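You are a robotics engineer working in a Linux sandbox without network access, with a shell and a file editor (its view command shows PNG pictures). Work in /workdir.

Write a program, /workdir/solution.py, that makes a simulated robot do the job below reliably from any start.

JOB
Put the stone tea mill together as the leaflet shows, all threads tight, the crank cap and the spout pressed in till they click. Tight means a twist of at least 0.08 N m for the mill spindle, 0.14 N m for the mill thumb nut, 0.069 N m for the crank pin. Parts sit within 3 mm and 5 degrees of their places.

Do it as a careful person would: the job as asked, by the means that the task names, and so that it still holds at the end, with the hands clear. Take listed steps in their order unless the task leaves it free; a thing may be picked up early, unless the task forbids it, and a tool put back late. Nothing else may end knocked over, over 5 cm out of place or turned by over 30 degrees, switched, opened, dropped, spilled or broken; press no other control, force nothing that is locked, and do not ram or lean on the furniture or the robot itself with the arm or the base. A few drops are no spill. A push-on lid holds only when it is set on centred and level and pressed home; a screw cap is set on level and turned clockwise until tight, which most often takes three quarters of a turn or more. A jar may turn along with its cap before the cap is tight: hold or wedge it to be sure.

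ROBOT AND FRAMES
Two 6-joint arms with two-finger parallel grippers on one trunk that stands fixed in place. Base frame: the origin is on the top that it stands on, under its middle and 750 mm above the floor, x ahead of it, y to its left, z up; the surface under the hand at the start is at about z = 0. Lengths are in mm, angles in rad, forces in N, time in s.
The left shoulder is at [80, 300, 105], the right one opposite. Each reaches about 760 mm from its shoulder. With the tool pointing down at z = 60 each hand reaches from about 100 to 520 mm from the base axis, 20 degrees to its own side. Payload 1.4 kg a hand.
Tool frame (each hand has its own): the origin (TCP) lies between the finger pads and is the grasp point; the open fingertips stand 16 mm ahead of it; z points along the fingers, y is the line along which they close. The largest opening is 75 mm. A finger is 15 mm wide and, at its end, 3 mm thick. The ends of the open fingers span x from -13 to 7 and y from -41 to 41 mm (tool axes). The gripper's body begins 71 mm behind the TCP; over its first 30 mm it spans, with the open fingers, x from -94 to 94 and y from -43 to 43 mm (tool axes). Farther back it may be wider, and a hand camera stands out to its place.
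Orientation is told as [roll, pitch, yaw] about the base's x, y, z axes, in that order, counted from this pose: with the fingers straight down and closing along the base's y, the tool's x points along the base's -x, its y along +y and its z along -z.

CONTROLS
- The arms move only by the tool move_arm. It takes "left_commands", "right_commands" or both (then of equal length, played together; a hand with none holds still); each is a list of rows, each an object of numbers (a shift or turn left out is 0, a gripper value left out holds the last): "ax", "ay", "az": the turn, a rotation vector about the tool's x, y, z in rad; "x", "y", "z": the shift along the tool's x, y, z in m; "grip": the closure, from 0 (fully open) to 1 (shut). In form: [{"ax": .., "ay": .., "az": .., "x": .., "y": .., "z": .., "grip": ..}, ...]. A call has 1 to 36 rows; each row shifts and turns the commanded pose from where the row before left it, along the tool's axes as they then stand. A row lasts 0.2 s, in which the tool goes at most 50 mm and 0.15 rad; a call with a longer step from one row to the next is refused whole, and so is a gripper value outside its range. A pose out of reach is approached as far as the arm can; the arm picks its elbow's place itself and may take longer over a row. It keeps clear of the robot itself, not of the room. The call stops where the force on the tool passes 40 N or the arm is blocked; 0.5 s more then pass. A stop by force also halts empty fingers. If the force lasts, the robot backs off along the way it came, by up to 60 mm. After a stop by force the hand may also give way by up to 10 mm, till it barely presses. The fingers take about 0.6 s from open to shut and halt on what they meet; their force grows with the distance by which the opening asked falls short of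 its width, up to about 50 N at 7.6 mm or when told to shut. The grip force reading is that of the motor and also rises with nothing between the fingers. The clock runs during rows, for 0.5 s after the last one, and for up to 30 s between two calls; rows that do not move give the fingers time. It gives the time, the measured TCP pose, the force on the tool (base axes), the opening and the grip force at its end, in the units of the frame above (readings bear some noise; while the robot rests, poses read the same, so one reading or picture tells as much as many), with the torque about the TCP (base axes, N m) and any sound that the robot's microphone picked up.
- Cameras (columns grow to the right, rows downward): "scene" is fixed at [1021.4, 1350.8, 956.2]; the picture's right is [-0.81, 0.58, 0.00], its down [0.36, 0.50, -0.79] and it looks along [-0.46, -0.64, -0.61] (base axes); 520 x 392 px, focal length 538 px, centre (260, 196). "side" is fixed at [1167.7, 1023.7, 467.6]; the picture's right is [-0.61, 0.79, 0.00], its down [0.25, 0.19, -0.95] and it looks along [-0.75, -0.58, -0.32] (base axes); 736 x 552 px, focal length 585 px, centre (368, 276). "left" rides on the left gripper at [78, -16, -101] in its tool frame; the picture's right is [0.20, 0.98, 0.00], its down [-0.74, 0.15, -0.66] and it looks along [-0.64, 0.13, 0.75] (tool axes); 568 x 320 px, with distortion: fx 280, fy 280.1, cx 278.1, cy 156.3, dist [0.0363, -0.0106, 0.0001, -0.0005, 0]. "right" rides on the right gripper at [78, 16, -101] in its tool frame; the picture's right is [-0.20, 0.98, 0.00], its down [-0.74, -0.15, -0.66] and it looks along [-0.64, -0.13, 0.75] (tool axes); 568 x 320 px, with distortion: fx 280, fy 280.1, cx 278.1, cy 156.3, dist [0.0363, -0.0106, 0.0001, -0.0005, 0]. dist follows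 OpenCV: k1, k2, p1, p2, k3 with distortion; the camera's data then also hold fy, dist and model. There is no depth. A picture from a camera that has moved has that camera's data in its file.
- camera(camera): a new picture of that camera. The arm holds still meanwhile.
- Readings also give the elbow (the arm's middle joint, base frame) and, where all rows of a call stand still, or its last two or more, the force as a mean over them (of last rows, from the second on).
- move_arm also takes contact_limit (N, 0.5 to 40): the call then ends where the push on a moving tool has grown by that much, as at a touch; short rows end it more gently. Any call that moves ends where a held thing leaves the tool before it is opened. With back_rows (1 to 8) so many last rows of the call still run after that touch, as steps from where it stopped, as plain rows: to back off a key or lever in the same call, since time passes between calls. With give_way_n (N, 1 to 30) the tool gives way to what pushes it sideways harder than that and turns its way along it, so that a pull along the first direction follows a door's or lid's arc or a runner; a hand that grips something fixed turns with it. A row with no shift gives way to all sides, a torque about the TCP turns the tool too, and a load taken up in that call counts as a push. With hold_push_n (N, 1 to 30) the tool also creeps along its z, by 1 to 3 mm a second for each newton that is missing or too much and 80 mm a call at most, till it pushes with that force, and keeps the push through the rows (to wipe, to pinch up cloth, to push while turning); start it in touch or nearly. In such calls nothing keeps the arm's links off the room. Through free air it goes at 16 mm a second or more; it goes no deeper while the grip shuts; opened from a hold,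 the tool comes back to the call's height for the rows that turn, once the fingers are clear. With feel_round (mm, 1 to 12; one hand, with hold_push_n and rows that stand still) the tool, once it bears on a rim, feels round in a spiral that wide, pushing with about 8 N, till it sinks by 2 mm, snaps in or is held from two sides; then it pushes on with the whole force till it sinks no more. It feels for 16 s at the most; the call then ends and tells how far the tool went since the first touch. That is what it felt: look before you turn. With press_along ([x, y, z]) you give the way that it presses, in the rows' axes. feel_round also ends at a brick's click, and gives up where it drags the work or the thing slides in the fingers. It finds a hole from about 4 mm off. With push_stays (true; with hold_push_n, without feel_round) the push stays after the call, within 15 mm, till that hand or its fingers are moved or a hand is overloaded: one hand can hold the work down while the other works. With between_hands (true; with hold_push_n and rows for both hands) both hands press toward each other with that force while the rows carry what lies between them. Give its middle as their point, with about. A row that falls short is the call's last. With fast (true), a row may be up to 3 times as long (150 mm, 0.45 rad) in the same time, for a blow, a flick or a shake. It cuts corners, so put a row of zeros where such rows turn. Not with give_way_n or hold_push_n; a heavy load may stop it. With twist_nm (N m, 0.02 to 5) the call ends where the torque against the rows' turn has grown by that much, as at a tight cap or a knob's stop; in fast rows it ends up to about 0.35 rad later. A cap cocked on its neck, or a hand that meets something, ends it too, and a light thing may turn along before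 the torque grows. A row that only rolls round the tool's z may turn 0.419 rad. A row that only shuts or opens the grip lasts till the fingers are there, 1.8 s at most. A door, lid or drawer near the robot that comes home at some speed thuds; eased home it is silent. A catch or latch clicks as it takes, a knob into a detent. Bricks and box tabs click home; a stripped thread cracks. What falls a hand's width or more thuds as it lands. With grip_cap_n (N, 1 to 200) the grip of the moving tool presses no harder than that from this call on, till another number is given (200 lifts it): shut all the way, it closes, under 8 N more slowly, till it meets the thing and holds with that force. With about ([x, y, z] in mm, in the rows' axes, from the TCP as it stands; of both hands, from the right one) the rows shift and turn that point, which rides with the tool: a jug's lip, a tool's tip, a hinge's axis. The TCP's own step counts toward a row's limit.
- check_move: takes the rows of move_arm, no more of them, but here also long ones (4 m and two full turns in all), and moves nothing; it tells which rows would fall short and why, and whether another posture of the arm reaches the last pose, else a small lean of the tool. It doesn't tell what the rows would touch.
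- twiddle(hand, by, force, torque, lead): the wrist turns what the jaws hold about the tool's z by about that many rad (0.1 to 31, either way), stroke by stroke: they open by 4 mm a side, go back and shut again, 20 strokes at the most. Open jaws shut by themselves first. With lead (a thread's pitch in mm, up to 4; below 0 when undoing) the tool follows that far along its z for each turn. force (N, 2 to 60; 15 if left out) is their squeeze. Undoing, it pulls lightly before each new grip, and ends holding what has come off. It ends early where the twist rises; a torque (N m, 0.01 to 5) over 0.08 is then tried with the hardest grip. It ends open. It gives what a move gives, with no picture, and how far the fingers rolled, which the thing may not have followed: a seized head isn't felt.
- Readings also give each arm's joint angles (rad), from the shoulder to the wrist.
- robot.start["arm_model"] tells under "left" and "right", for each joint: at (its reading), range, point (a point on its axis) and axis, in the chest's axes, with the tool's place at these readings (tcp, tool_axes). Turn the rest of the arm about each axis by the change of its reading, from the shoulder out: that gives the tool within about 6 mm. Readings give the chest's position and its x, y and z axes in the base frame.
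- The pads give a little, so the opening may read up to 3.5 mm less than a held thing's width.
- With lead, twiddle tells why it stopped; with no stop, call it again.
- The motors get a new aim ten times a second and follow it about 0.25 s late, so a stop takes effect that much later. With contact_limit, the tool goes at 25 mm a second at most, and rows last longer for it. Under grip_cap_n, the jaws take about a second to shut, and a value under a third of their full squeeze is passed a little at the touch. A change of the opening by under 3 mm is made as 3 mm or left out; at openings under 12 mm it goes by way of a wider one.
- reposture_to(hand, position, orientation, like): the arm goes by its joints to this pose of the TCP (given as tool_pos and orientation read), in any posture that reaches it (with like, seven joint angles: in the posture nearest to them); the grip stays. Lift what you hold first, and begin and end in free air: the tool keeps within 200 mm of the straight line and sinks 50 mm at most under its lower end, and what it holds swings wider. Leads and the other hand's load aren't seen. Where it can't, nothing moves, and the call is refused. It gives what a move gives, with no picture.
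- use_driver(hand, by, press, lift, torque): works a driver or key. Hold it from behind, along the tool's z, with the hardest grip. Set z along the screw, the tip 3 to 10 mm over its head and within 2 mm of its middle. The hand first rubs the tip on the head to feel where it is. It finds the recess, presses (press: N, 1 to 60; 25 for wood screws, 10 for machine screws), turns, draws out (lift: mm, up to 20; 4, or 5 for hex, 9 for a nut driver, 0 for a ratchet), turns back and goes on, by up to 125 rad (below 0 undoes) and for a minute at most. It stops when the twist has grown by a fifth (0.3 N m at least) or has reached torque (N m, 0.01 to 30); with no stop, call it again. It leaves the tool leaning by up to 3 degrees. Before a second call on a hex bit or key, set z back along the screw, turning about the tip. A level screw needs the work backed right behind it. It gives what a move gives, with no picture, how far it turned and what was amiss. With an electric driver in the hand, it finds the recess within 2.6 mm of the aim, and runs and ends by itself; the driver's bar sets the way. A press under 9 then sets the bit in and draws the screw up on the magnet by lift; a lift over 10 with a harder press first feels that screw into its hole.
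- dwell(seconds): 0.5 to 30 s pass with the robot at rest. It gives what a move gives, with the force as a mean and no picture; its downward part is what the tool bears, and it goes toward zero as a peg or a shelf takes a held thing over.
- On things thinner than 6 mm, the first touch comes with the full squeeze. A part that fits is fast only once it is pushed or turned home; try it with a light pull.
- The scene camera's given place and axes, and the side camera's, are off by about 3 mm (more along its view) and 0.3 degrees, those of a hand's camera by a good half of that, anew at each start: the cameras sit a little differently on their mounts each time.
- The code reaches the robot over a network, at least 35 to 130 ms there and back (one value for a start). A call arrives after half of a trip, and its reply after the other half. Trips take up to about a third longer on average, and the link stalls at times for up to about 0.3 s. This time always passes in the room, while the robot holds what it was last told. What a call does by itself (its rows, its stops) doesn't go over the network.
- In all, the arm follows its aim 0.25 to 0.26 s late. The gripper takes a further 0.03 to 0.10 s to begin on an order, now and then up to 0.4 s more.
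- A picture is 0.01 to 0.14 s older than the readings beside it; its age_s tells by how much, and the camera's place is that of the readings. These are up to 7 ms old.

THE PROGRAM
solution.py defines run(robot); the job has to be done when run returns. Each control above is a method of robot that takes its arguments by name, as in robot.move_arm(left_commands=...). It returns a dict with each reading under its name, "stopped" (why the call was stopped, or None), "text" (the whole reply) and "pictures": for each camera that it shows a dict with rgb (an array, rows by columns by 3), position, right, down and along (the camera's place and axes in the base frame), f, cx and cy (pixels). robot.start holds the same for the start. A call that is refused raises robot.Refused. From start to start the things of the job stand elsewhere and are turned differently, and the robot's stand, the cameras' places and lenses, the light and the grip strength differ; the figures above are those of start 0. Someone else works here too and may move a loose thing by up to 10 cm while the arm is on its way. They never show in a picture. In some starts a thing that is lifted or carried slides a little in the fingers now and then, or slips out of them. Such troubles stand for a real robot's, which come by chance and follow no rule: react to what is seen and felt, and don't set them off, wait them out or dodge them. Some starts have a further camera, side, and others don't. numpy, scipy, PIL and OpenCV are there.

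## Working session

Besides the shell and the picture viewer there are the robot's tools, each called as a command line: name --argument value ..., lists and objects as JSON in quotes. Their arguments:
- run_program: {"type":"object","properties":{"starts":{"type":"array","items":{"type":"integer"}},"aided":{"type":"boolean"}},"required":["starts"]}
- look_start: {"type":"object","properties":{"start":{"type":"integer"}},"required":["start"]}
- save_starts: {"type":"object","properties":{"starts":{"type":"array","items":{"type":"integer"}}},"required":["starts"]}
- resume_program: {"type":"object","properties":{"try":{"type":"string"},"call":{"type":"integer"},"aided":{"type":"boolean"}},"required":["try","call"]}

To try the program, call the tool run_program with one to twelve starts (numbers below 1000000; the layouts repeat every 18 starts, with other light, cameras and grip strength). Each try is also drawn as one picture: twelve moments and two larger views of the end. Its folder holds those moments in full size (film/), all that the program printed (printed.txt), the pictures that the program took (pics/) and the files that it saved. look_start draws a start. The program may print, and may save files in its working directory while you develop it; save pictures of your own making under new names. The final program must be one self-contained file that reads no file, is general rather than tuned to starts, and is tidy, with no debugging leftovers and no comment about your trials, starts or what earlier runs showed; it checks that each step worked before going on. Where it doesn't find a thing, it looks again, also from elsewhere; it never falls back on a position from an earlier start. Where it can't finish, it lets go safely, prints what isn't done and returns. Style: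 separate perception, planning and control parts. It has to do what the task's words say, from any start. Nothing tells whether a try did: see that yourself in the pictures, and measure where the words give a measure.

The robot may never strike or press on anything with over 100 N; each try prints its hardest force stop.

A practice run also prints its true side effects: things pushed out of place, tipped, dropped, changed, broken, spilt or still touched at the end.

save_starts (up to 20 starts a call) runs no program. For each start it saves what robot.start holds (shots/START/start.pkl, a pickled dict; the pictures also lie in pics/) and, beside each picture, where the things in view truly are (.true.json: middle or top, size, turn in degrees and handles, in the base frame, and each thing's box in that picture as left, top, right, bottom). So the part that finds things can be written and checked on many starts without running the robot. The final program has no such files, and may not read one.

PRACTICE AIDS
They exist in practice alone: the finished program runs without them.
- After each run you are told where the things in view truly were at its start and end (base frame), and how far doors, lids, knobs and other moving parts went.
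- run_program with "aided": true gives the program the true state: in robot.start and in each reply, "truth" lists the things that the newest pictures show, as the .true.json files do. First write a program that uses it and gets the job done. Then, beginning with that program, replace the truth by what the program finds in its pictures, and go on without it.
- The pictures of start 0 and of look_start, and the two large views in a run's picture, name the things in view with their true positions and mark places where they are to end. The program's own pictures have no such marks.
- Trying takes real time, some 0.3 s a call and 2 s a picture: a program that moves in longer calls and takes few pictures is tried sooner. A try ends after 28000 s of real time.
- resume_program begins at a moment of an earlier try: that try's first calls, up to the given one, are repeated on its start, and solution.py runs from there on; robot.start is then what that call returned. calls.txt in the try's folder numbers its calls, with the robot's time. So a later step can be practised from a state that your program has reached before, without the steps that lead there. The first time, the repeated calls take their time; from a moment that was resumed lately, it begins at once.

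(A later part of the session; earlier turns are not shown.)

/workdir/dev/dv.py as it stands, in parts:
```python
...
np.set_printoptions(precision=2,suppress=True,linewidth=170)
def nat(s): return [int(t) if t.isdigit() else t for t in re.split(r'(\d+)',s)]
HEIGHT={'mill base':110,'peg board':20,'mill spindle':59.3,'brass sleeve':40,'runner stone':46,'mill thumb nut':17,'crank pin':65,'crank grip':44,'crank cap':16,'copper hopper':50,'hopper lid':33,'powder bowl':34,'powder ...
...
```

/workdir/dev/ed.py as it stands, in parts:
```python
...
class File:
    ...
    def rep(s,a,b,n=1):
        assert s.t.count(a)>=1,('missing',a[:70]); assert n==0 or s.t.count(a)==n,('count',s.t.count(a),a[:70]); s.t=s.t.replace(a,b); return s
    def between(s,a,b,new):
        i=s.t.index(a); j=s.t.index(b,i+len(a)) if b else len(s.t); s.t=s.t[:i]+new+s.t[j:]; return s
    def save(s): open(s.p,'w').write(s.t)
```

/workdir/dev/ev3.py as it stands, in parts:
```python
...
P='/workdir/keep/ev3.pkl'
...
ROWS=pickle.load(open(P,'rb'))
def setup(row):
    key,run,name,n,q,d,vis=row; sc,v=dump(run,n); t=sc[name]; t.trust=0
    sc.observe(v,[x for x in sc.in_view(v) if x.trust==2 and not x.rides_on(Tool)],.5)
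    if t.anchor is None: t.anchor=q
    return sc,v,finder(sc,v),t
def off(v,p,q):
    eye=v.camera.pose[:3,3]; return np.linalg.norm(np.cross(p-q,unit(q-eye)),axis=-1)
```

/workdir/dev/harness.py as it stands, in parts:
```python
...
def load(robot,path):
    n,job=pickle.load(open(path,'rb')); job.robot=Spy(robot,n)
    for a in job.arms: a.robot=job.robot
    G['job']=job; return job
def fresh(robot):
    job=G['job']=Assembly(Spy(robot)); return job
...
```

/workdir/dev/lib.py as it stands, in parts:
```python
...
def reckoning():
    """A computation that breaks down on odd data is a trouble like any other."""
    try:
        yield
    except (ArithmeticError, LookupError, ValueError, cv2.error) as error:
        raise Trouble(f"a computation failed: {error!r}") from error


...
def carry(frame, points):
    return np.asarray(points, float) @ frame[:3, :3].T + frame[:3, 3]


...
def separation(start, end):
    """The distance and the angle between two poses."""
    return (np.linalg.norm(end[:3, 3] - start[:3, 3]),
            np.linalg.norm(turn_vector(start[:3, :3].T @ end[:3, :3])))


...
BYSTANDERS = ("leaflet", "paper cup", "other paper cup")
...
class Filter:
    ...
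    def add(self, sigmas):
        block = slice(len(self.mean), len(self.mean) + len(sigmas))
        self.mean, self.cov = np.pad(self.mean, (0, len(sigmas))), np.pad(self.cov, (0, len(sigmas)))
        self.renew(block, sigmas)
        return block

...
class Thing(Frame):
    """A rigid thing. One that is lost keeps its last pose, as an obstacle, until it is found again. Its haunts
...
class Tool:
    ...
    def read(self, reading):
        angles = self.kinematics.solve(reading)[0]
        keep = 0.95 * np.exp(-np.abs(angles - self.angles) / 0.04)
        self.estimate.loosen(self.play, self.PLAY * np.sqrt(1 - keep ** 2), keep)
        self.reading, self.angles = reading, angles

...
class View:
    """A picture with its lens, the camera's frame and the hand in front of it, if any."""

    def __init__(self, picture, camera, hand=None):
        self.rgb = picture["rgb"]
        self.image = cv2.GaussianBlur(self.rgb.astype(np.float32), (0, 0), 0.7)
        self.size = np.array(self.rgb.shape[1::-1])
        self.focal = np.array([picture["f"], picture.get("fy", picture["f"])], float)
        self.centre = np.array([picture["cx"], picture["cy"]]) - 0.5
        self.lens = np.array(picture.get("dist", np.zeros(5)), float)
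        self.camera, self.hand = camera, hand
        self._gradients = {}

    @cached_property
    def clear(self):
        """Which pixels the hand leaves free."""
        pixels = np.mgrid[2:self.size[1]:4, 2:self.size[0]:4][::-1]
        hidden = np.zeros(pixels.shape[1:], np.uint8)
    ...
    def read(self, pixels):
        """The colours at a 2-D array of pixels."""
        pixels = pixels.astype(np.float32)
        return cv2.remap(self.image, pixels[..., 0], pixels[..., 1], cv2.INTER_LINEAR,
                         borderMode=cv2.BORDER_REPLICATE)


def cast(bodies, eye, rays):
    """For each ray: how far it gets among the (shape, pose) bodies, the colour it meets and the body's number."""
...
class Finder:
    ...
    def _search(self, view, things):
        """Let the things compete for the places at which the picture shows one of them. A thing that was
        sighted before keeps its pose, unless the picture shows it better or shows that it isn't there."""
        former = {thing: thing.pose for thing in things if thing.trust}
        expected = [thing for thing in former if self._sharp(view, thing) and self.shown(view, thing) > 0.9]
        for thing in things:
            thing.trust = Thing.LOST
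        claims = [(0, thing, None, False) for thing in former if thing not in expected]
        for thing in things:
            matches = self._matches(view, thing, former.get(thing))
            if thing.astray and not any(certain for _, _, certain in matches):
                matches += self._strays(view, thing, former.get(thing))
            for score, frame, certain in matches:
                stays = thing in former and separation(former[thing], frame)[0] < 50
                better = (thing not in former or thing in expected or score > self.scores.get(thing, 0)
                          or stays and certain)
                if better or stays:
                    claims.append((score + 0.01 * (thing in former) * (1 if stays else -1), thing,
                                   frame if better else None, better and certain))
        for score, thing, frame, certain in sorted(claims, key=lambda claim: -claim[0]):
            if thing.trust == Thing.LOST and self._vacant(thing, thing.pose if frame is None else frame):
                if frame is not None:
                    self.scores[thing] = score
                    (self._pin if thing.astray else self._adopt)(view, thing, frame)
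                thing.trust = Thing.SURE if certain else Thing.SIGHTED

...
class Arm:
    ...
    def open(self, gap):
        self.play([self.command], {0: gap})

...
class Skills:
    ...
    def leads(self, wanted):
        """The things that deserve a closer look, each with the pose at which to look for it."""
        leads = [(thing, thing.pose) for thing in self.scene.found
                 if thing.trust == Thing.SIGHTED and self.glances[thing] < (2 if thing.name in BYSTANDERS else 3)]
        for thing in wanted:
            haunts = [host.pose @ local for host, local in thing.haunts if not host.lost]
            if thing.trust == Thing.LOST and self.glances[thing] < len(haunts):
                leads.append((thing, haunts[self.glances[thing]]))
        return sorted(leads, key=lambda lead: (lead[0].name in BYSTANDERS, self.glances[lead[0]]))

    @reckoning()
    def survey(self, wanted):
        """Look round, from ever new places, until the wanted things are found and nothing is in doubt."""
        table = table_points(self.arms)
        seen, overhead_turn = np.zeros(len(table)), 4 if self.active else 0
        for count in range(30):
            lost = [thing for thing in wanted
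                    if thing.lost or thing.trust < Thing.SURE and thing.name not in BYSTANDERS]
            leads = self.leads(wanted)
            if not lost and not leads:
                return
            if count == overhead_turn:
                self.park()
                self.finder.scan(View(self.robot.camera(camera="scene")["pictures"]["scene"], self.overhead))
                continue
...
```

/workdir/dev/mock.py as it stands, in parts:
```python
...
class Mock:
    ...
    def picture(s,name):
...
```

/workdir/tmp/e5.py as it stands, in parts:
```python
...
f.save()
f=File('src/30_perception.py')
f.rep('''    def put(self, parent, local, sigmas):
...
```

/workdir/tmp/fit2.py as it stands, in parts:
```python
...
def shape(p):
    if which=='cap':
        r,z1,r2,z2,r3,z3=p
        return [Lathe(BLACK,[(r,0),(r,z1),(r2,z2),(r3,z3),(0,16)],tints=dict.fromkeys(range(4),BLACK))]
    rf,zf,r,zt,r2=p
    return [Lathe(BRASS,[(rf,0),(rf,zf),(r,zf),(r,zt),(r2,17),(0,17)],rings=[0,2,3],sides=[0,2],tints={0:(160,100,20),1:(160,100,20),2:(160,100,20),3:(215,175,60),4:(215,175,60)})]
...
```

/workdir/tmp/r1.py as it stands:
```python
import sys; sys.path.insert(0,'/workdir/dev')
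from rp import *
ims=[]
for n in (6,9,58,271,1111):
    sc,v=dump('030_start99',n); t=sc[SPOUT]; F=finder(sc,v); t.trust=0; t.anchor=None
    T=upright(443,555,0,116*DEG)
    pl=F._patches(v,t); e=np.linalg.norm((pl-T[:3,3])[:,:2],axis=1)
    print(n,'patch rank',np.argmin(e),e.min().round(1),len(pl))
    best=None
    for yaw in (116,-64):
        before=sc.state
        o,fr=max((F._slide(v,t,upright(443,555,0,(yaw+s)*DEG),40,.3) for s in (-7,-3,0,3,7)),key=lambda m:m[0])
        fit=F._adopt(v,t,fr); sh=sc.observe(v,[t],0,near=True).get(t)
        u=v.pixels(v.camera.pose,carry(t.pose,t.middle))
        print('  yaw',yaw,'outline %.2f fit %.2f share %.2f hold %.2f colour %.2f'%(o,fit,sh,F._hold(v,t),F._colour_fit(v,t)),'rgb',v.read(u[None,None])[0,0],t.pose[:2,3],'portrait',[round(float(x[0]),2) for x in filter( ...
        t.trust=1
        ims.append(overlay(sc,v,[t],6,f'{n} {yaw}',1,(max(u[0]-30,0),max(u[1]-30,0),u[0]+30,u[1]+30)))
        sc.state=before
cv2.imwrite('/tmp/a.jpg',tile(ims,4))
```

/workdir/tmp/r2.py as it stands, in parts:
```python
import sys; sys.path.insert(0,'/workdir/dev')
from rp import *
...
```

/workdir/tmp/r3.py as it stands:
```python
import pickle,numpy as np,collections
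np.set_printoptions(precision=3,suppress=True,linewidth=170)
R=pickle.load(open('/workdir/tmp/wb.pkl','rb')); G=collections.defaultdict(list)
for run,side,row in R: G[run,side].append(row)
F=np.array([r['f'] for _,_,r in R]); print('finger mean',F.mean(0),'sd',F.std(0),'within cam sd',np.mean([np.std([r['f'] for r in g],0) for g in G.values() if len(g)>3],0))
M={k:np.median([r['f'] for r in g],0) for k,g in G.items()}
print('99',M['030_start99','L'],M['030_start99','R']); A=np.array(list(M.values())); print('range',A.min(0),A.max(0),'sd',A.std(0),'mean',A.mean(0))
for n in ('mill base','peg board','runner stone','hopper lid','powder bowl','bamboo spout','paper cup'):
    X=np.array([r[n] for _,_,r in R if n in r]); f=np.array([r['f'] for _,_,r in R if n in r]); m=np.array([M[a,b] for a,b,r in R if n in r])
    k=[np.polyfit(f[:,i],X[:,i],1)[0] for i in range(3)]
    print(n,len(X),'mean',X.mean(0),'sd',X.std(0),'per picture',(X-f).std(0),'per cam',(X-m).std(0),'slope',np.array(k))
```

```bash
cd /workdir; cat src/00_head.py; grep -n "glances" src/*.py dev/harness.py tmp/m1.py; sed -n 250,425p src/40_planning.py
```

```text
"""Assemble the stone tea mill in the leaflet's order.

Perception fits edge models of the parts to the pictures and keeps one Kalman estimate of all poses and
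of the arms' own errors. Planning picks an arm, a lean and a clear path for each step. Control moves,
feels and checks. Lengths are in mm, angles in rad, forces in N.
"""
import itertools
import re
from collections import Counter
from contextlib import contextmanager, suppress
from dataclasses import dataclass
from functools import cached_property, partial

import cv2
import numpy as np
from scipy.spatial import ConvexHull, Delaunay
from scipy.spatial.transform import Rotation

UP = np.array([0.0, 0.0, 1.0])
DOWN = np.diag([-1.0, 1.0, -1.0])
DEG = np.pi / 180


class Trouble(Exception):
    """A step did not go as it should. Its weight tells how much of the patience with that step it uses up."""

    weight = 1.0


class Blocked(Trouble):
    """An arm could not make a move."""

    weight = 0.6


class Jammed(Trouble):
    """A held part did not go on."""

    weight = 1.5


class Stuck(Trouble):
    """No plan was found."""


class Missing(Trouble):
    """A thing was searched for in vain."""

    weight = 4.0


@contextmanager
def reckoning():
    """A computation that breaks down on odd data is a trouble like any other."""
    try:
        yield
    except (ArithmeticError, LookupError, ValueError, cv2.error) as error:
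        raise Trouble(f"a computation failed: {error!r}") from error
src/60_job.py:19:        self.glances = Counter()
src/60_job.py:85:        self.glances[thing] = 0
src/60_job.py:102:                 if thing.trust == Thing.SIGHTED and self.glances[thing] < (2 if thing.name in BYSTANDERS else 3)]
src/60_job.py:105:            if thing.trust == Thing.LOST and self.glances[thing] < len(haunts):
src/60_job.py:106:                leads.append((thing, haunts[self.glances[thing]]))
src/60_job.py:107:        return sorted(leads, key=lambda lead: (lead[0].name in BYSTANDERS, self.glances[lead[0]]))
src/60_job.py:125:                self.glances[leads[0][0]] += 1
src/60_job.py:540:            thing.trust, self.glances[thing] = Thing.LOST, 0
        """The arm and the pose from which to see the first of some things well, and the others if possible.
        Each is given with the pose at which it is looked for."""
        clouds = [carry(frame, thing.outline) for thing, frame in places]
        worths = np.concatenate([np.full(len(cloud), (0.25 if number else 1) / len(cloud))
                                 for number, cloud in enumerate(clouds)])
        return self.viewpoint(np.vstack(clouds), worths, 0, 1.4, active)[:2]

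    def seat(self, step):
        place = self.scene[step.host].pose @ shift(*step.seat)
        return upright(*place[:3, 3], yaw_of(self.mill.pose))

    def _favour(self, arm):
        """The arm on the far side from the mill is less welcome."""
        return 0.5 * (arm.kinematics.base[1] * self.mill.pose[1, 3] < 0)

    @staticmethod
    def _holds(step):
        """The tool's poses in a part's frame, and their demerits."""
        if step.name != SPOUT:
            return np.array([hold(step.tip, lean) for lean in LEANS]), (LEANS - 20 * DEG) ** 2
        ways = list(itertools.product((-15, 0, 17, 22, 27), (0, np.pi), np.arange(-35, 36, 5) * DEG))
        return (np.array([upright(along, yaw=yaw) @ hold(step.tip, lean) for along, yaw, lean in ways]),
                np.array([0.04 * abs(along - 17) + lean ** 2 for along, _, lean in ways]))

    @staticmethod
    def _turns(step):
        """The turns about its own axis with which a part may be taken, and their demerits. The spout may be
        taken tipped sideways, with the hand raised so that the lower finger stays clear."""
        if step.name != SPOUT:
            return spins(AZIMUTHS), 0 * AZIMUTHS
        tips = np.arange(-15, 16, 5) * DEG
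        return (np.array([shift(z=25 * abs(np.sin(tip)) + 9 * np.cos(tip)) @ nudge([0, 0, 0, tip, 0, 0])
                          @ shift(z=-9) for tip in tips]), 100 * tips ** 2)

    @staticmethod
    def _landings(step):
        return spins([0] if step.name == SPOUT else AZIMUTHS)

    def _landing_costs(self, room, step, holds):
        offsets = ((0, 0), (step.clear / 3, 0), (step.clear, 0), (0, 25))
        return room.cost(self.seat(step) @ self._landings(step) @ holds[:, None], opening(step.width, NARROW), offsets,
                         step.snug)

    def landing(self, step, arm):
        """The best turn over its seat for the part as the arm holds it; None if there is none."""
        costs = self._landing_costs(self.room(arm), step, inverse(self.scene[step.name].local)[None])[0]
        costs += 0.15 * np.abs(AZIMUTHS) if step is RUNNER else 0
        return self._landings(step)[costs.argmin()] if costs.min() < BARRED else None

    def transfer(self, step):
        """The best next carry of a part. The fingers open less wide where they have no room otherwise."""
        options = []
        for play in (WIDE, NARROW):
            options += (self._rightings if self.scene[step.name].fallen else self._deliveries)(step, play)
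            if any(option.cost < 8 for option in options):
                break
        if not any(np.isfinite(option.cost) for option in options):
            raise Stuck(f"no arm can bring the {step.name} to its place")
        return min(options, key=lambda option: option.cost)

    def _deliveries(self, step, play):
        """Carries that take a standing part to its seat or, failing that, to a spot from where there is one."""
        thing, gap = self.scene[step.name], opening(step.width, play)
        holds, demerits = self._holds(step)
        turns, doubts = self._turns(step)
        rooms = [self.room(arm, thing) for arm in self.arms]
        takes = np.array([room.cost(thing.pose @ turns @ holds[:, None], gap, self.TAKE) for room in rooms])
        sets = np.array([self._landing_costs(room, step, holds) + self._favour(room.arm) for room in rooms])
        takes, sets = takes + demerits[:, None] + doubts, sets + demerits[:, None]
        total = takes[..., None] + sets[:, :, None]
        if step is RUNNER:
            total += 0.15 * np.abs(wrap(AZIMUTHS[:, None] - AZIMUTHS))
        a, h, t, _ = np.unravel_index(total.argmin(), total.shape)
        yield Transfer(total.min(), self.arms[a], turns[t] @ holds[h], step.width, gap)
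        if total.min() > sets.min() + 2.5:
            yield from itertools.islice(self._relays(step, gap, rooms, turns, takes, sets.min(2)), 6)

    def free_spots(self, thing):
        """Places on the table with room for a thing, those nearest to the mill and not cramped first."""
        spots = table_points(self.arms, 35) * (1, 1, 0)
        radius = np.min([np.linalg.norm(spots[:, :2] - arm.kinematics.base, axis=1) for arm in self.arms], 0)
        spots = spots[(radius > 170) & (radius < 430) & (spots[:, 0] > 120) & self.finder.firm(spots)]
        others = [other for other in self.scene.known
                  if other not in self.scene.family(thing) and not other.rides_on(Tool)]
        room = np.min([other.distance(spots + 10 * UP) for other in others], 0) - thing.size
        demerits = np.linalg.norm(spots - self.mill.pose[:3, 3], axis=1) + 25 * np.maximum(25 - room, 0)
        return spots[np.argsort(demerits)][room[np.argsort(demerits)] > 8]

    def _relays(self, step, gap, rooms, turns, takes, sets):
        """Carries that leave a part on the table, placed so that a second one reaches its seat."""
        holds, firsts = self._holds(step)[0], takes.min(2)
        useful = np.isfinite(firsts) & (firsts <= np.sort(firsts, None)[:16].max())
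        useful |= np.isfinite(sets) & (sets <= np.sort(sets, None)[:6].max())
        for spot in self.free_spots(self.scene[step.name]) if np.isfinite(firsts.min() + sets.min()) else ():
            stops = shift(*spot) @ spins(AZIMUTHS)
            costs = np.full((*useful.shape, len(stops)), np.inf)
            for room, cost, some in zip(rooms, costs, useful):
                cost[some] = room.cost(stops @ holds[some][:, None], gap, self.TAKE)
            second = (costs + sets[..., None]).min((0, 1))
            total = firsts[..., None] + costs + (second if step.name == SPOUT else second.min())
            a, h, s = np.unravel_index(total.argmin(), total.shape)
            if np.isfinite(total.min()):
                arm, spin = self.arms[a], turns[takes[a, h].argmin()]
                yield Transfer(total.min() + 1, arm, spin @ holds[h], step.width, gap, stops[s] @ inverse(spin))

    @staticmethod
    def _stands(thing):
        """The poses over the origin in which a fallen part may be let go, to end a quarter turn nearer to standing,
        and their demerits. A squat part drops the last bit."""
        tip, drops = turn_vector(thing.rest[:3, :3]), (0, 5, 10) if thing.name == SPOUT else (0, 2, 5)
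        if thing.rest[2, 2] < -0.5:
            ends = [(way * (90 + short) * DEG, short / 20) for short in (0, 10, 20) for way in (1, -1)]
        else:
            steady = np.arctan2(np.abs(thing.corners[thing.corners[:, 2] < 1, 1]).max(), thing.middle[2])
            ends = [(share * steady, 6 * share ** 2) for share in (0, 0.25, 0.5)]
        return (np.array([shift(z=drop) @ laid(thing.corners, end * unit(tip)) for end, _ in ends for drop in drops]),
                np.array([demerit + drop / thing.size * 2 for _, demerit in ends for drop in drops]))

    @staticmethod
    def _grips(thing, gap, points, yaws, sides):
        """The tool's poses in a fallen part's frame, and their demerits: round each of some points of it, with
        the fingers closing at each yaw, and tipped to each side as far as both still reach down to the point."""
        grasps, demerits = [], []
        for point, yaw, side, lean in itertools.product(carry(thing.rest, points), yaws, sides, range(-35, 51, 10)):
            tip = max(point[2] - 10, 1 + gap / 2 * abs(np.sin(side)))
            if tip < max(point[2] - 3, 1.5):
                grasps.append(upright(*point, yaw) @ nudge([0, 0, 0, side, 0, 0]) @ shift(z=-point[2])
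                              @ hold(tip, lean * DEG))
                demerits.append(8 * abs(side) + 3 * abs(np.sin(2 * yaw)) * thing.turns(thing.rest))
        return inverse(thing.rest) @ np.array(grasps), np.array(demerits)

    def _fetching_grips(self, step, play):
        """All the ways to take hold of a fallen part, by its width across the fingers."""
        thing, sides = self.scene[step.name], np.arange(-20, 21, 10) * DEG
        length, breadth = 2 * thing.middle[2], step.width
        points = [(0, 0, z) for z in step.tip + np.array([5, 12, -4, 19]) if 6 < z <= length - 1]
        if step.name == SPOUT:
            length, breadth, _ = np.ptp(carry(thing.rest, thing.corners), axis=0)
            points = [(x, 0, 9) for x in (0, -15, 10)]
        ways = [(step.width, points[:1], AZIMUTHS, [0])]
        if thing.turns(thing.rest):
            askew = (-40, -20, 0, 20, 40) if thing.size < 20 else (-20, 0, 20)
            yaws = np.add.outer((0, 180), askew).ravel() * DEG
            ways = [(breadth, points, yaws, sides), (length, [thing.middle], [-np.pi / 2, np.pi / 2], sides)]
        for width, *way in ways:
            yield width, *self._grips(thing, opening(width, play), *way)

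    def _rightings(self, step, play):
        """Carries in which the hand rolls a fallen part about the line along which the fingers close, and others
        that only fetch it to where that can be done."""
        thing, spots = self.scene[step.name], self.free_spots(self.scene[step.name])[:24:4]
        width, point, yaw = (65, (0, 0, 4), np.pi / 2) if step.name == SPOUT else (step.width, (0, 0, step.tip + 12), 0)
        grasps = self._grips(thing, 0, [point], (yaw, yaw + np.pi), [0])[0]
        turns, (stands, demerits) = spins([0] if thing.turns(thing.rest) else AZIMUTHS), self._stands(thing)
        places = np.array([shift(*spot) @ spins(AZIMUTHS) for spot in spots]).reshape(-1, 1, 4, 4)
        stops, lays, onward = (places @ stands).reshape(-1, 4, 4), places @ thing.rest, np.inf
        costs = {arm: partial(self.room(arm, thing).cost, offsets=self.TAKE) for arm in self.arms if len(spots)}
        for arm, cost in costs.items():
            gap = opening(width, play)
            ups = np.array([(cost(places @ stands @ grasp, gap) + demerits).ravel() for grasp in grasps])
            onward = np.minimum(onward, (cost(lays @ grasps, gap) + ups.min(1)).min(1))
            for take, grasp, up in zip(cost(thing.pose @ turns @ grasps[:, None], gap), grasps, ups):
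                spin = turns[take.argmin()]
                yield Transfer(take.min() + up.min(), arm, spin @ grasp, width, gap, stops[up.argmin()] @ inverse(spin))
        for (width, grasps, demerits), arm in itertools.product(self._fetching_grips(step, play), costs):
            gap = opening(width, play)
            takes = costs[arm](thing.pose @ grasps, gap) + demerits + 3
            for k in np.argsort(takes)[:min(np.isfinite(takes).sum(), 10)]:
                total = takes[k] + costs[arm](lays[:, 0] @ grasps[k], gap) + onward
                yield Transfer(total.min(), arm, grasps[k], width, gap, lays[total.argmin(), 0])

    def put_aside(self, step, arm):
        """A pose on the table, or a little over it, to which the arm can bring the part that it holds."""
        thing, room = self.scene[step.name], self.room(arm)
        as_held = laid(thing.corners, turn_vector(thing.pose[:3, :3]))
        for rest, drop, spot in itertools.product([*thing.rests, as_held], (0, 5, 12), self.free_spots(thing)):
```

```bash
cd /workdir; cp dev/lib.py tmp/lib_030.py; cat > tmp/e1.py <<'E'
import sys; sys.path.insert(0,'/workdir/dev')
from ed import File
File('src/00_head.py').rep('from collections import Counter\n','from collections import defaultdict\n').save()
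f=File('src/30_perception.py')
f.rep('''    """A picture with its lens, the camera's frame and the hand in front of it, if any."""

    def __init__(self, picture, camera, hand=None):
        self.rgb = picture["rgb"]
        self.image = cv2.GaussianBlur(self.rgb.astype(np.float32), (0, 0), 0.7)
        self.size = np.array(self.rgb.shape[1::-1])
''','''    """A picture with its lens, the camera's frame and the hand in front of it, if any. The hand's grey serves
    to take out the camera's colour cast."""

    HAND_HUE = np.array([0.94, 1.0, 1.06])

    def __init__(self, picture, camera, hand=None):
        self.image = cv2.GaussianBlur(picture["rgb"].astype(np.float32), (0, 0), 0.7)
        self.size = np.array(self.image.shape[1::-1])
''')
f.rep('''        self._gradients = {}

''','''        self._gradients = {}
        if hand:
            gains = self.HAND_HUE / (np.median(self.image[~self.clear], 0) + 1)
            self.image = np.minimum(self.image * np.float32(gains / gains.mean()), 255)

''')
f.save()
f=File('src/60_job.py')
f.rep('self.glances = Counter()','self.glances = defaultdict(list)  # the poses at which each thing has been looked for')
f.rep('        self.glances[thing] = 0\n','        self.glances[thing] = []\n')
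f.between('        leads = [(thing, thing.pose) for thing in self.scene.found\n','    @reckoning()\n    def survey','''        def fresh(thing, frame, most):
            earlier = [separation(frame, other)[0] < 50 for other in self.glances[thing]]
            return sum(earlier) < most and len(earlier) < 3 * most

        leads = [(thing, thing.pose) for thing in self.scene.found
                 if thing.trust == Thing.SIGHTED and fresh(thing, thing.pose, 2 if thing.name in BYSTANDERS else 3)]
        for thing in wanted:
            haunts = [host.pose @ local for host, local in thing.haunts if not host.lost]
            leads += [(thing, haunt) for haunt in haunts if thing.trust == Thing.LOST and fresh(thing, haunt, 1)][:1]
        return sorted(leads, key=lambda lead: (lead[0].name in BYSTANDERS, len(self.glances[lead[0]])))

''')
f.rep('''        seen, overhead_turn = np.zeros(len(table)), 4 if self.active else 0
''','''        seen, overhead_turn = np.zeros(len(table)), 4 if self.active else 0
        self.glances.update({thing: [] for thing in wanted})
''')
f.rep('self.glances[leads[0][0]] += 1','self.glances[leads[0][0]].append(leads[0][1])')
f.rep('thing.trust, self.glances[thing] = Thing.LOST, 0','thing.trust = Thing.LOST')
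f.save()
E
python3 tmp/e1.py; grep -n "\.rgb" src/*.py; ./build.sh
python3 - <<'E'
import re
t=open('/workdir/dev/dv.py').read()
if '_vinit' not in t:
    t=t.replace("def nat(s)","""_vinit=View.__init__
def _vi(s,picture,*a,**k): s.rgb=picture['rgb']; _vinit(s,picture,*a,**k)
View.__init__=_vi
def nat(s)""",1); open('/workdir/dev/dv.py','w').write(t)
E
python3 tmp/r1.py; python3 tmp/r2.py; python3 tmp/r3.py
```

```text
6 patch rank 0 17.3 30
  yaw 116 outline 0.78 fit 0.75 share 0.77 hold 0.60 colour 0.84 rgb [215.61 198.33 144.16] [438.55 562.7 ] portrait [0.81]
  yaw -64 outline 0.76 fit 0.55 share 0.66 hold 0.34 colour 0.85 rgb [215.45 198.21 144.01] [431.75 566.13] portrait [0.72]
9 patch rank 1 5.0 30
  yaw 116 outline 0.71 fit 0.53 share 0.55 hold 0.45 colour 0.85 rgb [215.7  199.81 144.94] [443.98 544.59] portrait [0.89]
  yaw -64 outline 0.64 fit 0.42 share 0.43 hold 0.31 colour 0.86 rgb [215.9  199.97 145.07] [445.5  546.49] portrait [0.75]
58 patch rank 1 21.4 24
  yaw 116 outline 0.76 fit 0.56 share 0.59 hold 0.43 colour 0.82 rgb [210.14 203.84 144.29] [442.34 555.14] portrait [0.77]
  yaw -64 outline 0.57 fit 0.42 share 0.43 hold 0.36 colour 0.82 rgb [212.28 206.52 146.81] [443.99 554.44] portrait [0.56]
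271 patch rank 0 12.0 23
  yaw 116 outline 0.72 fit 0.50 share 0.54 hold 0.33 colour 0.79 rgb [222.62 206.   152.88] [444.22 551.77] portrait [0.83]
  yaw -64 outline 0.69 fit 0.45 share 0.49 hold 0.37 colour 0.80 rgb [222.37 205.76 152.66] [444.46 552.15] portrait [0.73]
1111 patch rank 1 3.2 27
  yaw 116 outline 0.72 fit 0.54 share 0.57 hold 0.43 colour 0.83 rgb [210.55 194.26 143.2 ] [442.3  552.55] portrait [0.86]
  yaw -64 outline 0.67 fit 0.50 share 0.53 hold 0.35 colour 0.84 rgb [210.76 194.43 143.41] [442.91 553.03] portrait [0.76]
44 761
finger mean [-0.14  -0.009  4.245] sd [0.051 0.016 0.25 ] within cam sd [0.043 0.014 0.172]
99 [-0.136 -0.005  4.552] [-0.156 -0.021  4.486]
range [-0.194 -0.034  3.768] [-0.089  0.005  4.759] sd [0.017 0.007 0.178] mean [-0.139 -0.007  4.273]
mill base 153 mean [0.027 0.015 5.224] sd [0.228 0.029 0.222] per picture [0.229 0.025 0.246] per cam [0.227 0.028 0.228] slope [0.429 0.981 0.41 ]
peg board 132 mean [0.353 0.049 5.195] sd [0.081 0.026 0.186] per picture [0.064 0.018 0.255] per cam [0.079 0.026 0.211] slope [1.097 1.184 0.273]
runner stone 67 mean [0.488 0.154 4.868] sd [0.253 0.074 0.237] per picture [0.226 0.071 0.239] per cam [0.248 0.073 0.256] slope [2.546 1.976 0.491]
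hopper lid 142 mean [ 0.44  -0.119  4.684] sd [0.143 0.037 0.32 ] per picture [0.129 0.033 0.263] per cam [0.142 0.036 0.271] slope [1.18  1.211 0.788]
powder bowl 100 mean [-0.099  0.011  5.184] sd [0.11  0.021 0.232] per picture [0.097 0.01  0.295] per cam [0.108 0.02  0.232] slope [1.398 1.218 0.295]
bamboo spout 147 mean [0.374 0.128 4.95 ] sd [0.134 0.042 0.266] per picture [0.122 0.038 0.299] per cam [0.133 0.04  0.289] slope [1.286 1.575 0.308]
paper cup 45 mean [-0.035  0.019  5.141] sd [0.052 0.017 0.214] per picture [0.044 0.011 0.243] per cam [0.052 0.018 0.223] slope [0.734 1.321 0.4  ]
```

```bash
cd /workdir; cat > tmp/e1.py <<'E'
import sys; sys.path.insert(0,'/workdir/dev')
from ed import File
f=File('src/30_perception.py')
f.rep('''            gains = self.HAND_HUE / (np.median(self.image[~self.clear], 0) + 1)
''','''            grey = self.image[cv2.dilate(np.uint8(self.clear), np.ones((21, 21))) == 0] + 1
            gains = self.HAND_HUE / np.median(grey / grey.mean(1, keepdims=True), 0)
''').save()
E
python3 tmp/e1.py; ./build.sh; python3 tmp/r1.py | grep -v "yaw -64"; python3 tmp/r2.py; python3 tmp/r3.py
```

```text
6 patch rank 0 18.0 27
  yaw 116 outline 0.78 fit 0.76 share 0.77 hold 0.59 colour 0.83 rgb [217.52 199.52 141.67] [438.71 562.7 ] portrait [0.82]
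9 patch rank 1 5.0 30
  yaw 116 outline 0.71 fit 0.51 share 0.55 hold 0.45 colour 0.85 rgb [216.72 200.2  143.76] [443.98 544.7 ] portrait [0.9]
58 patch rank 1 21.4 22
  yaw 116 outline 0.76 fit 0.55 share 0.59 hold 0.45 colour 0.82 rgb [218.67 200.58 139.79] [442.33 555.16] portrait [0.79]
271 patch rank 0 12.0 19
  yaw 116 outline 0.72 fit 0.50 share 0.54 hold 0.34 colour 0.81 rgb [224.9  207.37 149.85] [444.22 551.77] portrait [0.84]
1111 patch rank 0 23.7 23
  yaw 116 outline 0.72 fit 0.55 share 0.57 hold 0.48 colour 0.84 rgb [212.77 195.16 140.66] [442.28 552.51] portrait [0.88]
44 761
finger mean [-0.102  0.003  4.246] sd [0.008 0.001 0.25 ] within cam sd [0.005 0.001 0.172]
99 [-0.112  0.003  4.551] [-0.104  0.002  4.487]
range [-0.112  0.002  3.771] [-0.087  0.004  4.759] sd [0.005 0.    0.178] mean [-0.104  0.003  4.274]
mill base 153 mean [0.073 0.027 5.225] sd [0.227 0.026 0.222] per picture [0.229 0.026 0.246] per cam [0.228 0.026 0.228] slope [-12.031   0.407   0.41 ]
peg board 132 mean [0.402 0.059 5.195] sd [0.062 0.018 0.185] per picture [0.063 0.018 0.254] per cam [0.062 0.018 0.211] slope [-0.227 -1.617  0.271]
runner stone 67 mean [0.501 0.165 4.868] sd [0.228 0.071 0.237] per picture [0.226 0.071 0.239] per cam [0.227 0.071 0.256] slope [13.25  11.167  0.493]
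hopper lid 142 mean [ 0.479 -0.107  4.684] sd [0.13  0.033 0.319] per picture [0.129 0.033 0.263] per cam [0.129 0.033 0.271] slope [ 3.787 -0.671  0.786]
powder bowl 100 mean [-0.045  0.02   5.185] sd [0.091 0.01  0.233] per picture [0.093 0.01  0.295] per cam [0.092 0.01  0.233] slope [-1.938 -0.464  0.296]
bamboo spout 147 mean [0.403 0.135 4.95 ] sd [0.122 0.038 0.266] per picture [0.122 0.038 0.299] per cam [0.122 0.038 0.289] slope [3.029 4.169 0.308]
paper cup 45 mean [-0.002  0.028  5.14 ] sd [0.04  0.011 0.214] per picture [0.044 0.011 0.244] per cam [0.042 0.011 0.223] slope [-3.573 -1.316  0.399]
```

```bash
cd /workdir; cat > tmp/r4.py <<'E'
import sys; sys.path.insert(0,'/workdir/dev')
from ev3 import *
import lib
def one(row):
    out=[]
    for wb in (0,1):
        sc,v,F,t=setup(row); key,run,name,n,q,d,vis=row
        if not wb: v.image=cv2.GaussianBlur(v.rgb.astype(np.float32),(0,0),.7); v._gradients={}
        F._search(v,[t]); e=off(v,carry(t.pose,t.middle),q) if t.trust else -1
        out.append((t.trust,float(e)))
    return row[0],row[6],out
if __name__=='__main__':
    rows=ROWS[::3]
    with Pool(2) as P: R=P.map(one,rows,1)
    for wb in (0,1):
        print('wb',wb,'vis',sum(r[1] for r in R),'right',sum(r[1] and 0<=r[2][wb][1]<14 for r in R),'right sure',sum(r[1] and 0<=r[2][wb][1]<14 and r[2][wb][0]==2 for r in R),'wrong',sum(r[2][wb][1]>=14 for r in R),'wrong sure',sum(r[2][wb][1]>=14 and r[2][wb][0]==2 for r in R))
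E
python3 -c "
import pickle; print(len(pickle.load(open('/workdir/keep/ev3.pkl','rb'))))"; time python3 tmp/r4.py
```

```text
167
Still running in the background as job /tmp/bash_jobs.1000/bc1da2e64f61 (pid 8396).
```

```bash
ps aux --sort=-%cpu | head -6 | cut -c1-200; free -m
```

```text
USER       PID %CPU %MEM    VSZ   RSS TTY      STAT START   TIME COMMAND
root       443  0.6  0.0      0     0 ?        I    07:13   2:45 [kdamond.0]
root         1  0.5  0.3  67644 14220 ?        S<Ll 07:13   2:43 /process_api --firecracker-init --addr 0.0.0.0:2024 --max-ws-buffer-size 32768 --block-local-connections --log-vsock-port 5002 --contro
               total        used        free      shared  buff/cache   available
Mem:            3984         485        3105          13         663        3499
Swap:              0           0           0
```

```bash
cd /workdir; awk 'length>120{print FILENAME":"FNR": "length}' src/*.py; python3 - <<'E'
import ast,re
t=open('/workdir/dev/lib.py').read(); tree=ast.parse(t); names=set()
for n in ast.walk(tree):
    if isinstance(n,(ast.FunctionDef,ast.ClassDef)): names.add(n.name)
    if isinstance(n,ast.Name) and isinstance(n.ctx,ast.Store): names.add(n.id)
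    if isinstance(n,ast.Attribute) and isinstance(n.ctx,ast.Store): names.add(n.attr)
    if isinstance(n,ast.alias): names.add(n.asname or n.name)
    if isinstance(n,ast.arg): names.add(n.arg)
print([n for n in sorted(names) if len(re.findall(r'\b'+n+r'\b',t))<2])
E
cat /tmp/bash_jobs.1000/bc1da2e64f61/stdout; cat src/10_geometry.py | sed -n 1,221p
```

```text
src/35_finding.py:262: 121
['__getitem__', '__len__', '_points', '_step']
167
# ======================================================================================================
# Geometry
# ======================================================================================================

def turn(vector):
    return Rotation.from_rotvec(np.asarray(vector, float)).as_matrix()


def turn_vector(matrix):
    return Rotation.from_matrix(matrix).as_rotvec()


def pose(axes=None, place=(0, 0, 0)):
    result = np.eye(4)
    result[:3, 3] = place
    if axes is not None:
        result[:3, :3] = axes
    return result


def shift(x=0.0, y=0.0, z=0.0):
    return pose(None, (x, y, z))


def upright(x=0.0, y=0.0, z=0.0, yaw=0.0):
    return pose(turn(UP * yaw), (x, y, z))


def nudge(twist):
    return pose(turn(twist[3:]), twist[:3])


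def rigid(frame):
    """The pose cleared of the rounding errors that pile up in products."""
    return pose(turn(turn_vector(frame[:3, :3])), frame[:3, 3])


def inverse(frame):
    return pose(frame[:3, :3].T, -frame[:3, :3].T @ frame[:3, 3])


def carry(frame, points):
    return np.asarray(points, float) @ frame[:3, :3].T + frame[:3, 3]


def adjoint(frame):
    """The matrix that takes a twist (shift, turn) in this frame to one about the base's origin."""
    axes = frame[:3, :3]
    return np.block([[axes, np.cross(frame[:3, 3], axes.T).T], [np.zeros((3, 3)), axes]])


def blend(start, end, share):
    axes = turn(share * turn_vector(end[:3, :3] @ start[:3, :3].T)) @ start[:3, :3]
    return pose(axes, start[:3, 3] + share * (end[:3, 3] - start[:3, 3]))


def separation(start, end):
    """The distance and the angle between two poses."""
    return (np.linalg.norm(end[:3, 3] - start[:3, 3]),
            np.linalg.norm(turn_vector(start[:3, :3].T @ end[:3, :3])))


def straight(start, end, step=30.0, angle=0.12):
    """Poses along the straight way from start (left out) to end."""
    length, swing = separation(start, end)
    count = int(max(1, np.ceil(length / step), np.ceil(swing / angle)))
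    return [blend(start, end, k / count) for k in range(1, count + 1)]


def yaw_of(frame):
    return np.arctan2(frame[1, 0] - frame[0, 1], frame[0, 0] + frame[1, 1])


def tilt_of(frame):
    return np.arccos(np.clip(frame[2, 2], -1, 1))


def wrap(angle):
    return (angle + np.pi) % (2 * np.pi) - np.pi


def unit(vectors):
    return vectors / (np.linalg.norm(vectors, axis=-1, keepdims=True) + 1e-12)


def line_points(start, end, step):
    """Points spread along a line, with its direction at each."""
    count = max(1, int(np.linalg.norm(end - start) / step + 0.37))
    shares = (np.arange(count) + 0.5) / count
    return start + shares[:, None] * (end - start), np.tile(unit(end - start), (count, 1))


def ball_round(points):
    """The middle and the radius of a ball that holds the points."""
    middle = (points.min(0) + points.max(0)) / 2
    return middle, np.linalg.norm(points - middle, axis=1).max()


def laid(points, tip):
    """The pose in which a body, tipped by a rotation vector, lies on the origin."""
    tipped = points @ turn(tip).T
    return pose(turn(tip), np.r_[-ball_round(tipped)[0][:2], -tipped[:, 2].min()])


class Lathe:
    """A turned solid, given by its (radius, height) profile from the foot up the outside.

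    rings and sides pick the profile's corners and stretches that show as edges, tints overrides the colour
    of single stretches, and gap leaves out the rings' sector around +x. under leads the profile back to its start.
    """

    def __init__(self, colour, profile, rings=None, sides=None, at=(0, 0), gap=0.0, tints=None, shiny=False, under=()):
        self.profile = np.array([*profile, *under], float)
        self.at = np.array([*at, 0.0])
        self.gap, self.shiny = gap, shiny
        self.slants = unit(np.diff(self.profile, axis=0))
        self.rising, self.hollow = np.flatnonzero(self.slants[:, 1] > 0), self.slants[:, 1] < 0
        self.rings = np.flatnonzero(np.array(profile)[:, 0] > 0) if rings is None else rings
        self.sides = self.rising if sides is None else sides
        shade = np.where(self.hollow, 0.3, 0.55)
        light = shade + (1 - shade) * np.maximum(-self.slants[:, 0], 0)
        self.colours = light[:, None] * np.array(colour, float)
        for index, tint in (tints or {}).items():
            self.colours[index] = tint
        angles = np.arange(8) * np.pi / 4
        self.corners = np.vstack([np.c_[r * np.cos(angles), r * np.sin(angles), np.full(8, z)]
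                                  for r, z in profile if r > 0]) + self.at
        self.middle, self.size = ball_round(self.corners)

    def curves(self, eye, step):
        """The edges as seen from eye, each as points and tangents."""
        for radius, height in self.profile[self.rings]:
            count = max(12, int(2 * np.pi * radius / step))
            angles = (np.arange(count) + 0.5) * 2 * np.pi / count - np.pi
            angles = angles[np.abs(angles) >= self.gap]
            cos, sin = np.cos(angles), np.sin(angles)
            yield np.c_[radius * cos, radius * sin, height + 0 * cos] + self.at, np.c_[-sin, cos, 0 * cos]
        x, y, z = eye - self.at
        for index in self.sides:
            (r0, z0), (r1, z1) = self.profile[index:index + 2]
            cosine = (r0 - (r1 - r0) / (z1 - z0) * (z0 - z)) / max(np.hypot(x, y), 1e-6)
            if abs(cosine) < 0.98:
                for angle in np.arctan2(y, x) + np.arccos(cosine) * np.array([1, -1]):
                    out = np.array([np.cos(angle), np.sin(angle), 0])
                    yield line_points(self.at + r0 * out + z0 * UP, self.at + r1 * out + z1 * UP, step)

    def hit(self, eye, rays):
        """How far along each ray the surface is met, and on which face."""
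        x, y, z = eye - self.at
        rise = np.where(np.abs(rays[:, 2]) < 1e-9, 1e-9, rays[:, 2])
        flat, mixed, square = rays[:, 0] ** 2 + rays[:, 1] ** 2, x * rays[:, 0] + y * rays[:, 1], x * x + y * y
        reach = np.full((len(self.profile) - 1, len(rays)), np.inf)
        for index, ((r0, z0), (r1, z1)) in enumerate(zip(self.profile, self.profile[1:])):
            if z0 == z1:
                t = (z0 - z) / rise
                r2 = square + t * (2 * mixed + t * flat)
                reach[index] = np.where((t > 0) & ((r2 - r0 * r0) * (r2 - r1 * r1) <= 0), t, np.inf)
                continue
            slope = (r1 - r0) / (z1 - z0)
            radius = r0 + slope * (z - z0)
            a, b = flat - (slope * rise) ** 2, mixed - radius * slope * rise
            a = np.where(np.abs(a) < 1e-9, 1e-9, a)
            disc = b * b - a * (square - radius ** 2)
            root = np.sqrt(np.maximum(disc, 0))
            for t in ((-b - root) / a, (-b + root) / a):
                height = z + t * rise
                met = (disc > 0) & (t > 0) & ((height - z0) * (height - z1) <= 0)
                reach[index] = np.where(met, np.minimum(reach[index], t), reach[index])
        return reach.min(0), reach.argmin(0)

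    def normals(self, points, faces):
        return self.slants[faces, 1:] * unit((points - self.at) * (1, 1, 0)) - self.slants[faces, :1] * UP

    def distance(self, points):
        """How far each point lies outside the solid's envelope."""
        radial = np.hypot(points[..., 0] - self.at[0], points[..., 1] - self.at[1])
        result = np.full(radial.shape, np.inf)
        for index in self.rising:
            (r0, z0), (r1, z1) = self.profile[index:index + 2]
            out, over = radial - max(r0, r1), np.maximum(z0 - points[..., 2], points[..., 2] - z1)
            result = np.minimum(result, np.where((out > 0) & (over > 0), np.hypot(out, over),
                                                 np.maximum(out, over)))
        return result


class Hull:
    """A convex solid, given by its corners; lines picks the pairs of them that show as edges."""

    shiny = False

    def __init__(self, colour, corners, lines=()):
        self.corners, self.lines = np.array(corners, float), lines
        self.middle, self.size = ball_round(self.corners)
        self.planes = np.unique(np.round(ConvexHull(self.corners).equations, 6), axis=0)
        self.colours = (0.55 + 0.45 * np.maximum(self.planes[:, 2], 0))[:, None] * np.array(colour, float)
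        self.hollow = np.zeros(len(self.planes), bool)

    def curves(self, eye, step):
        return (line_points(self.corners[a], self.corners[b], step) for a, b in self.lines)

    def hit(self, eye, rays):
        facing = rays @ self.planes[:, :3].T
        facing = np.where(np.abs(facing) < 1e-9, 1e-9, facing)
        t = -(self.planes[:, :3] @ eye + self.planes[:, 3]) / facing
        entries = np.where(facing < 0, t, -np.inf)
        entry, leave = entries.max(1), np.where(facing > 0, t, np.inf).min(1)
        return np.where((entry < leave) & (entry > 0), entry, np.inf), entries.argmax(1)

    def normals(self, _points, faces):
        return self.planes[faces, :3]

    def distance(self, points):
        return (points @ self.planes[:, :3].T + self.planes[:, 3]).max(-1)


TOP_LINES = ((4, 5), (5, 6), (6, 7), (7, 4))


def box(colour, xs, ys, zs, lines=TOP_LINES):
    outline = ((xs[0], ys[0]), (xs[1], ys[0]), (xs[1], ys[1]), (xs[0], ys[1]))
    return Hull(colour, [(x, y, z) for z in zs for x, y in outline], lines)
```

```bash
cd /workdir; for s in 100 105 106; do L=runs/030_start$s/log.txt; echo "## $s"; grep -n -B7 -A3 "TROUBLE.*\(clear way\|end of its reach\|spout isn't where\)" $L | cut -c1-250; done; cat /tmp/bash_jobs.1000/bc1da2e64f61/stdout
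```

```text
## 100
841-        plan transfer right cost 1.9 w22/46 stop False cpu0.6
842-   CHECK right hand would fall short: row 26 (row 26: the arm would meet the robot's body; short by 35.0 mm and 0.0 rad; another posture of the arm reaches the last pose)
843-   CHECK right hand would fall short: row 28 (row 28: the arm would meet the robot's body; short by 26.0 mm and 0.0 rad; another posture of the arm reaches the last pose)
844-   CHECK right hand would fall short: row 27 (row 27: the arm would meet the robot's body; short by 20.0 mm and 0.0 rad; another posture of the arm reaches the last pose)
845-   CHECK right hand would fall short: row 28 (row 28: the arm would meet the robot's body; short by 26.0 mm and 0.0 rad; another posture of the arm reaches the last pose)
846-   CHECK right hand would fall short: row 30 (row 30: the arm would meet the robot's body; short by 30.0 mm and 0.0 rad; another posture of the arm reaches the last pose)
847-  NO WAY right (299,-244,97) -> (178,-261,81) (array([30.21, 11.46]), array([0.68, 0.23])) routes 23
848:TROUBLE bamboo spout | the right arm has no clear way | call 754 in inner.bring.pick.reach_for.travel
849-SAVED t754 call 754 t 1303.1
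850- 755 1308.5 r recover.pause        n3  p(299,-244,97) lag(3.8,-1.9,0.4) F(0,0,-1) Tz-0.01 g71.8/0  
851-        plan swing 0 deg cpu2.1
## 105
753-        plan transfer right cost 0.6 w58/75 stop False cpu0.2
754-   CHECK right hand would fall short: row 30 (row 30: the arm would meet the robot's body; short by 25.0 mm and 0.0 rad; no clear posture reaches the last pose from here)
755-   CHECK right hand would fall short: row 30 (row 30: the arm would meet the robot's body; short by 27.0 mm and 0.0 rad; no clear posture reaches the last pose from here)
756-   CHECK right hand would fall short: row 30 (row 30: the arm would meet the robot's body; short by 27.0 mm and 0.0 rad; no clear posture reaches the last pose from here)
757-   CHECK right hand would fall short: row 30 (row 30: the arm would meet the robot's body; short by 26.0 mm and 0.0 rad; no clear posture reaches the last pose from here)
758-   CHECK right hand would fall short: row 28 (row 28: the arm would meet the robot's body; short by 26.0 mm and 0.0 rad; no clear posture reaches the last pose from here)
759-  NO WAY right (289,-229,79) -> (178,188,81) (array([24.23, 35.05]), array([0.66, 0.81])) routes 37
760:TROUBLE powder sieve | the right arm has no clear way | call 648 in inner.bring.pick.reach_for.travel
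761-SAVED t648 call 648 t 1084.8
762- 649 1089.9 r recover.pause        n3  p(289,-228,79) lag(1.5,-1.3,-1.6) F(0,-0,0) Tz0.01 g71.8/0  
763- 650 1091.3 r let_go.go            n4  p(282,-248,125) lag(1.6,-1.6,-1.8) F(0,0,-1) Tz-0.02 g71.8/0  
--
808-        plan transfer right cost 1.8 w22/46 stop False cpu0.6
809-   CHECK right hand would fall short: row 16 (row 16: the arm would meet the robot's body; short by 38.0 mm and 0.017 rad; another posture of the arm reaches the last pose)
810-   CHECK right hand would fall short: row 20 (row 20: the arm would meet the robot's body; short by 42.0 mm and 0.017 rad; another posture of the arm reaches the last pose)
811-   CHECK right hand would fall short: row 17 (row 17: the arm would meet the robot's body; short by 39.0 mm and 0.017 rad; another posture of the arm reaches the last pose)
812-   CHECK right hand would fall short: row 21 (row 21: the arm would meet the robot's body; short by 40.0 mm and 0.017 rad; another posture of the arm reaches the last pose)
813-   CHECK right hand would fall short: row 18 (row 18: the arm would meet the robot's body; short by 38.0 mm and 0.017 rad; another posture of the arm reaches the last pose)
814-  NO WAY right (278,-238,89) -> (178,-245,84) (array([26.73, 10.88]), array([0.68, 0.2 ])) routes 40
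815:TROUBLE bamboo spout | the right arm has no clear way | call 688 in inner.bring.pick.reach_for.travel
816-SAVED t688 call 688 t 1134.8
817- 689 1140.6 r recover.pause        n3  p(278,-238,90) lag(1.7,-1.0,-0.4) F(0,1,-1) Tz0.00 g71.3/0  
818-        plan swing 0 deg cpu1.8
## 106
850- 721        look reach_for.look   cam(0.3,0.3,-0.2) base=0.81 board=1.00 
851- 721        need spout=0.88 guesses 0 moved (-0.5,-0.4,-0.0) 0.1deg
852- 722 1123.4 r reach_for.go         n3  p(138,-30,43) lag(-0.0,1.5,2.3) F(0,0,0) Tz0.02 g46.3/0  
853- 723        look reach_for.look   cam(0.1,0.2,-0.1) base=0.71 
854- 723        need spout=0.80 guesses 2 moved (-0.3,-0.3,0.2) 179.6deg
855- 724 1128.0 r reach_for.go         n19 p(148,-69,40) lag(-1.7,33.5,25.5) F(-3,2,9) Tz-0.13 g45.9/0  
856- 725 1129.0 r reach_for.go         n3  p(147,-72,38) lag(-2.3,63.8,47.8) F(-4,3,12) Tz-0.09 g45.6/0 is at the end of its reach right hand out of reach, approached as far as the arm can: row 2 (row 2: the arm would meet the robot's body; short by 
857:TROUBLE bamboo spout | the right arm is at the end of its reach | call 725 in inner.bring.pick.reach_for.go
858-SAVED t725 call 725 t 1129.0
859- 726 1130.1 r recover.pause        n3  p(148,-72,37) lag(0.4,0.1,-0.7) F(-5,0,13) Tz-0.11 g45.6/0  
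860- 727 1130.9 r let_go.go            n1  p(150,-79,39) lag(3.1,-3.1,-7.9) F(-2,4,7) Tz-0.03 g45.8/0  
--
862-        plan transfer right cost 1.4 w22/46 stop False cpu0.6
863-   CHECK right hand would fall short: row 2, 3 (row 2: the arm would meet the robot's body; short by 5.0 mm and 0.017 rad; another posture of the arm reaches the last pose)
864-   CHECK right hand would fall short: row 2, 3 (row 2: the arm would meet the robot's body; short by 5.0 mm and 0.017 rad; another posture of the arm reaches the last pose)
865-   CHECK right hand would fall short: row 2, 3, 21, 22 (row 2: the arm would meet the robot's body; short by 5.0 mm and 0.017 rad; another posture of the arm reaches the last pose)
866-   CHECK right hand would fall short: row 2, 3 (row 2: the arm would meet the robot's body; short by 5.0 mm and 0.017 rad; another posture of the arm reaches the last pose)
867-   CHECK right hand would fall short: row 2, 3 (row 2: the arm would meet the robot's body; short by 5.0 mm and 0.017 rad; another posture of the arm reaches the last pose)
868-  NO WAY right (150,-79,39) -> (112,-97,84) (array([ 6.17, 23.78]), array([-0.01,  0.68])) routes 18
869:TROUBLE bamboo spout | the right arm has no clear way | call 732 in inner.bring.pick.reach_for.travel
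870-SAVED t732 call 732 t 1130.9
871- 733 1135.4 r recover.pause        n3  p(150,-82,39) lag(3.4,-6.0,-8.9) F(-2,2,7) Tz0.01 g45.8/0  
872- 734 1136.2 r recover.relax        n1  p(150,-83,38) lag(-0.3,0.4,0.1) F(-2,2,7) Tz0.01 g45.8/0  right hand out of reach, approached as far as the arm can: row 1 (row 1: the arm would meet the robot's body; short by 11.0 mm and 0.035 rad)
--
874-        plan swing 0 deg cpu2.1
875-        plan transfer left cost 4.0 w22/46 stop (155,-75) cpu1.6
876- 737 1148.1 r park.travel          n34 p(326,-402,333) lag(-6.5,-3.2,3.3) F(0,0,-0) Tz-0.03 g46.3/0  
877- 739 1153.7 l reach_for.travel     n24 p(128,-61,91) lag(1.8,0.9,3.7) F(-1,-1,-0) Tz0.00 g46.1/0  
878- 740        look reach_for.look   cam(1.0,2.1,-0.8) base=0.82 bowl=0.60 sieve=0.82 
879- 740        need spout=0.01 guesses 2 moved (0.0,0.0,0.0) 0.0deg
880-        DOUBT bamboo spout
881:TROUBLE bamboo spout | the bamboo spout isn't where it was | call 740 in inner.bring.pick.reach_for.look
882-SAVED t740 call 740 t 1153.7
883- 741 1155.2 l recover.pause        n3  p(128,-59,89) lag(2.0,1.0,3.5) F(-0,0,0) Tz0.01 g46.1/0  
884- 743 1160.2 l look_out.travel      n15 p(188,-7,304) lag(1.7,-1.5,-4.2) F(-0,-0,-0) Tz0.02 g75.0/0  
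167
```

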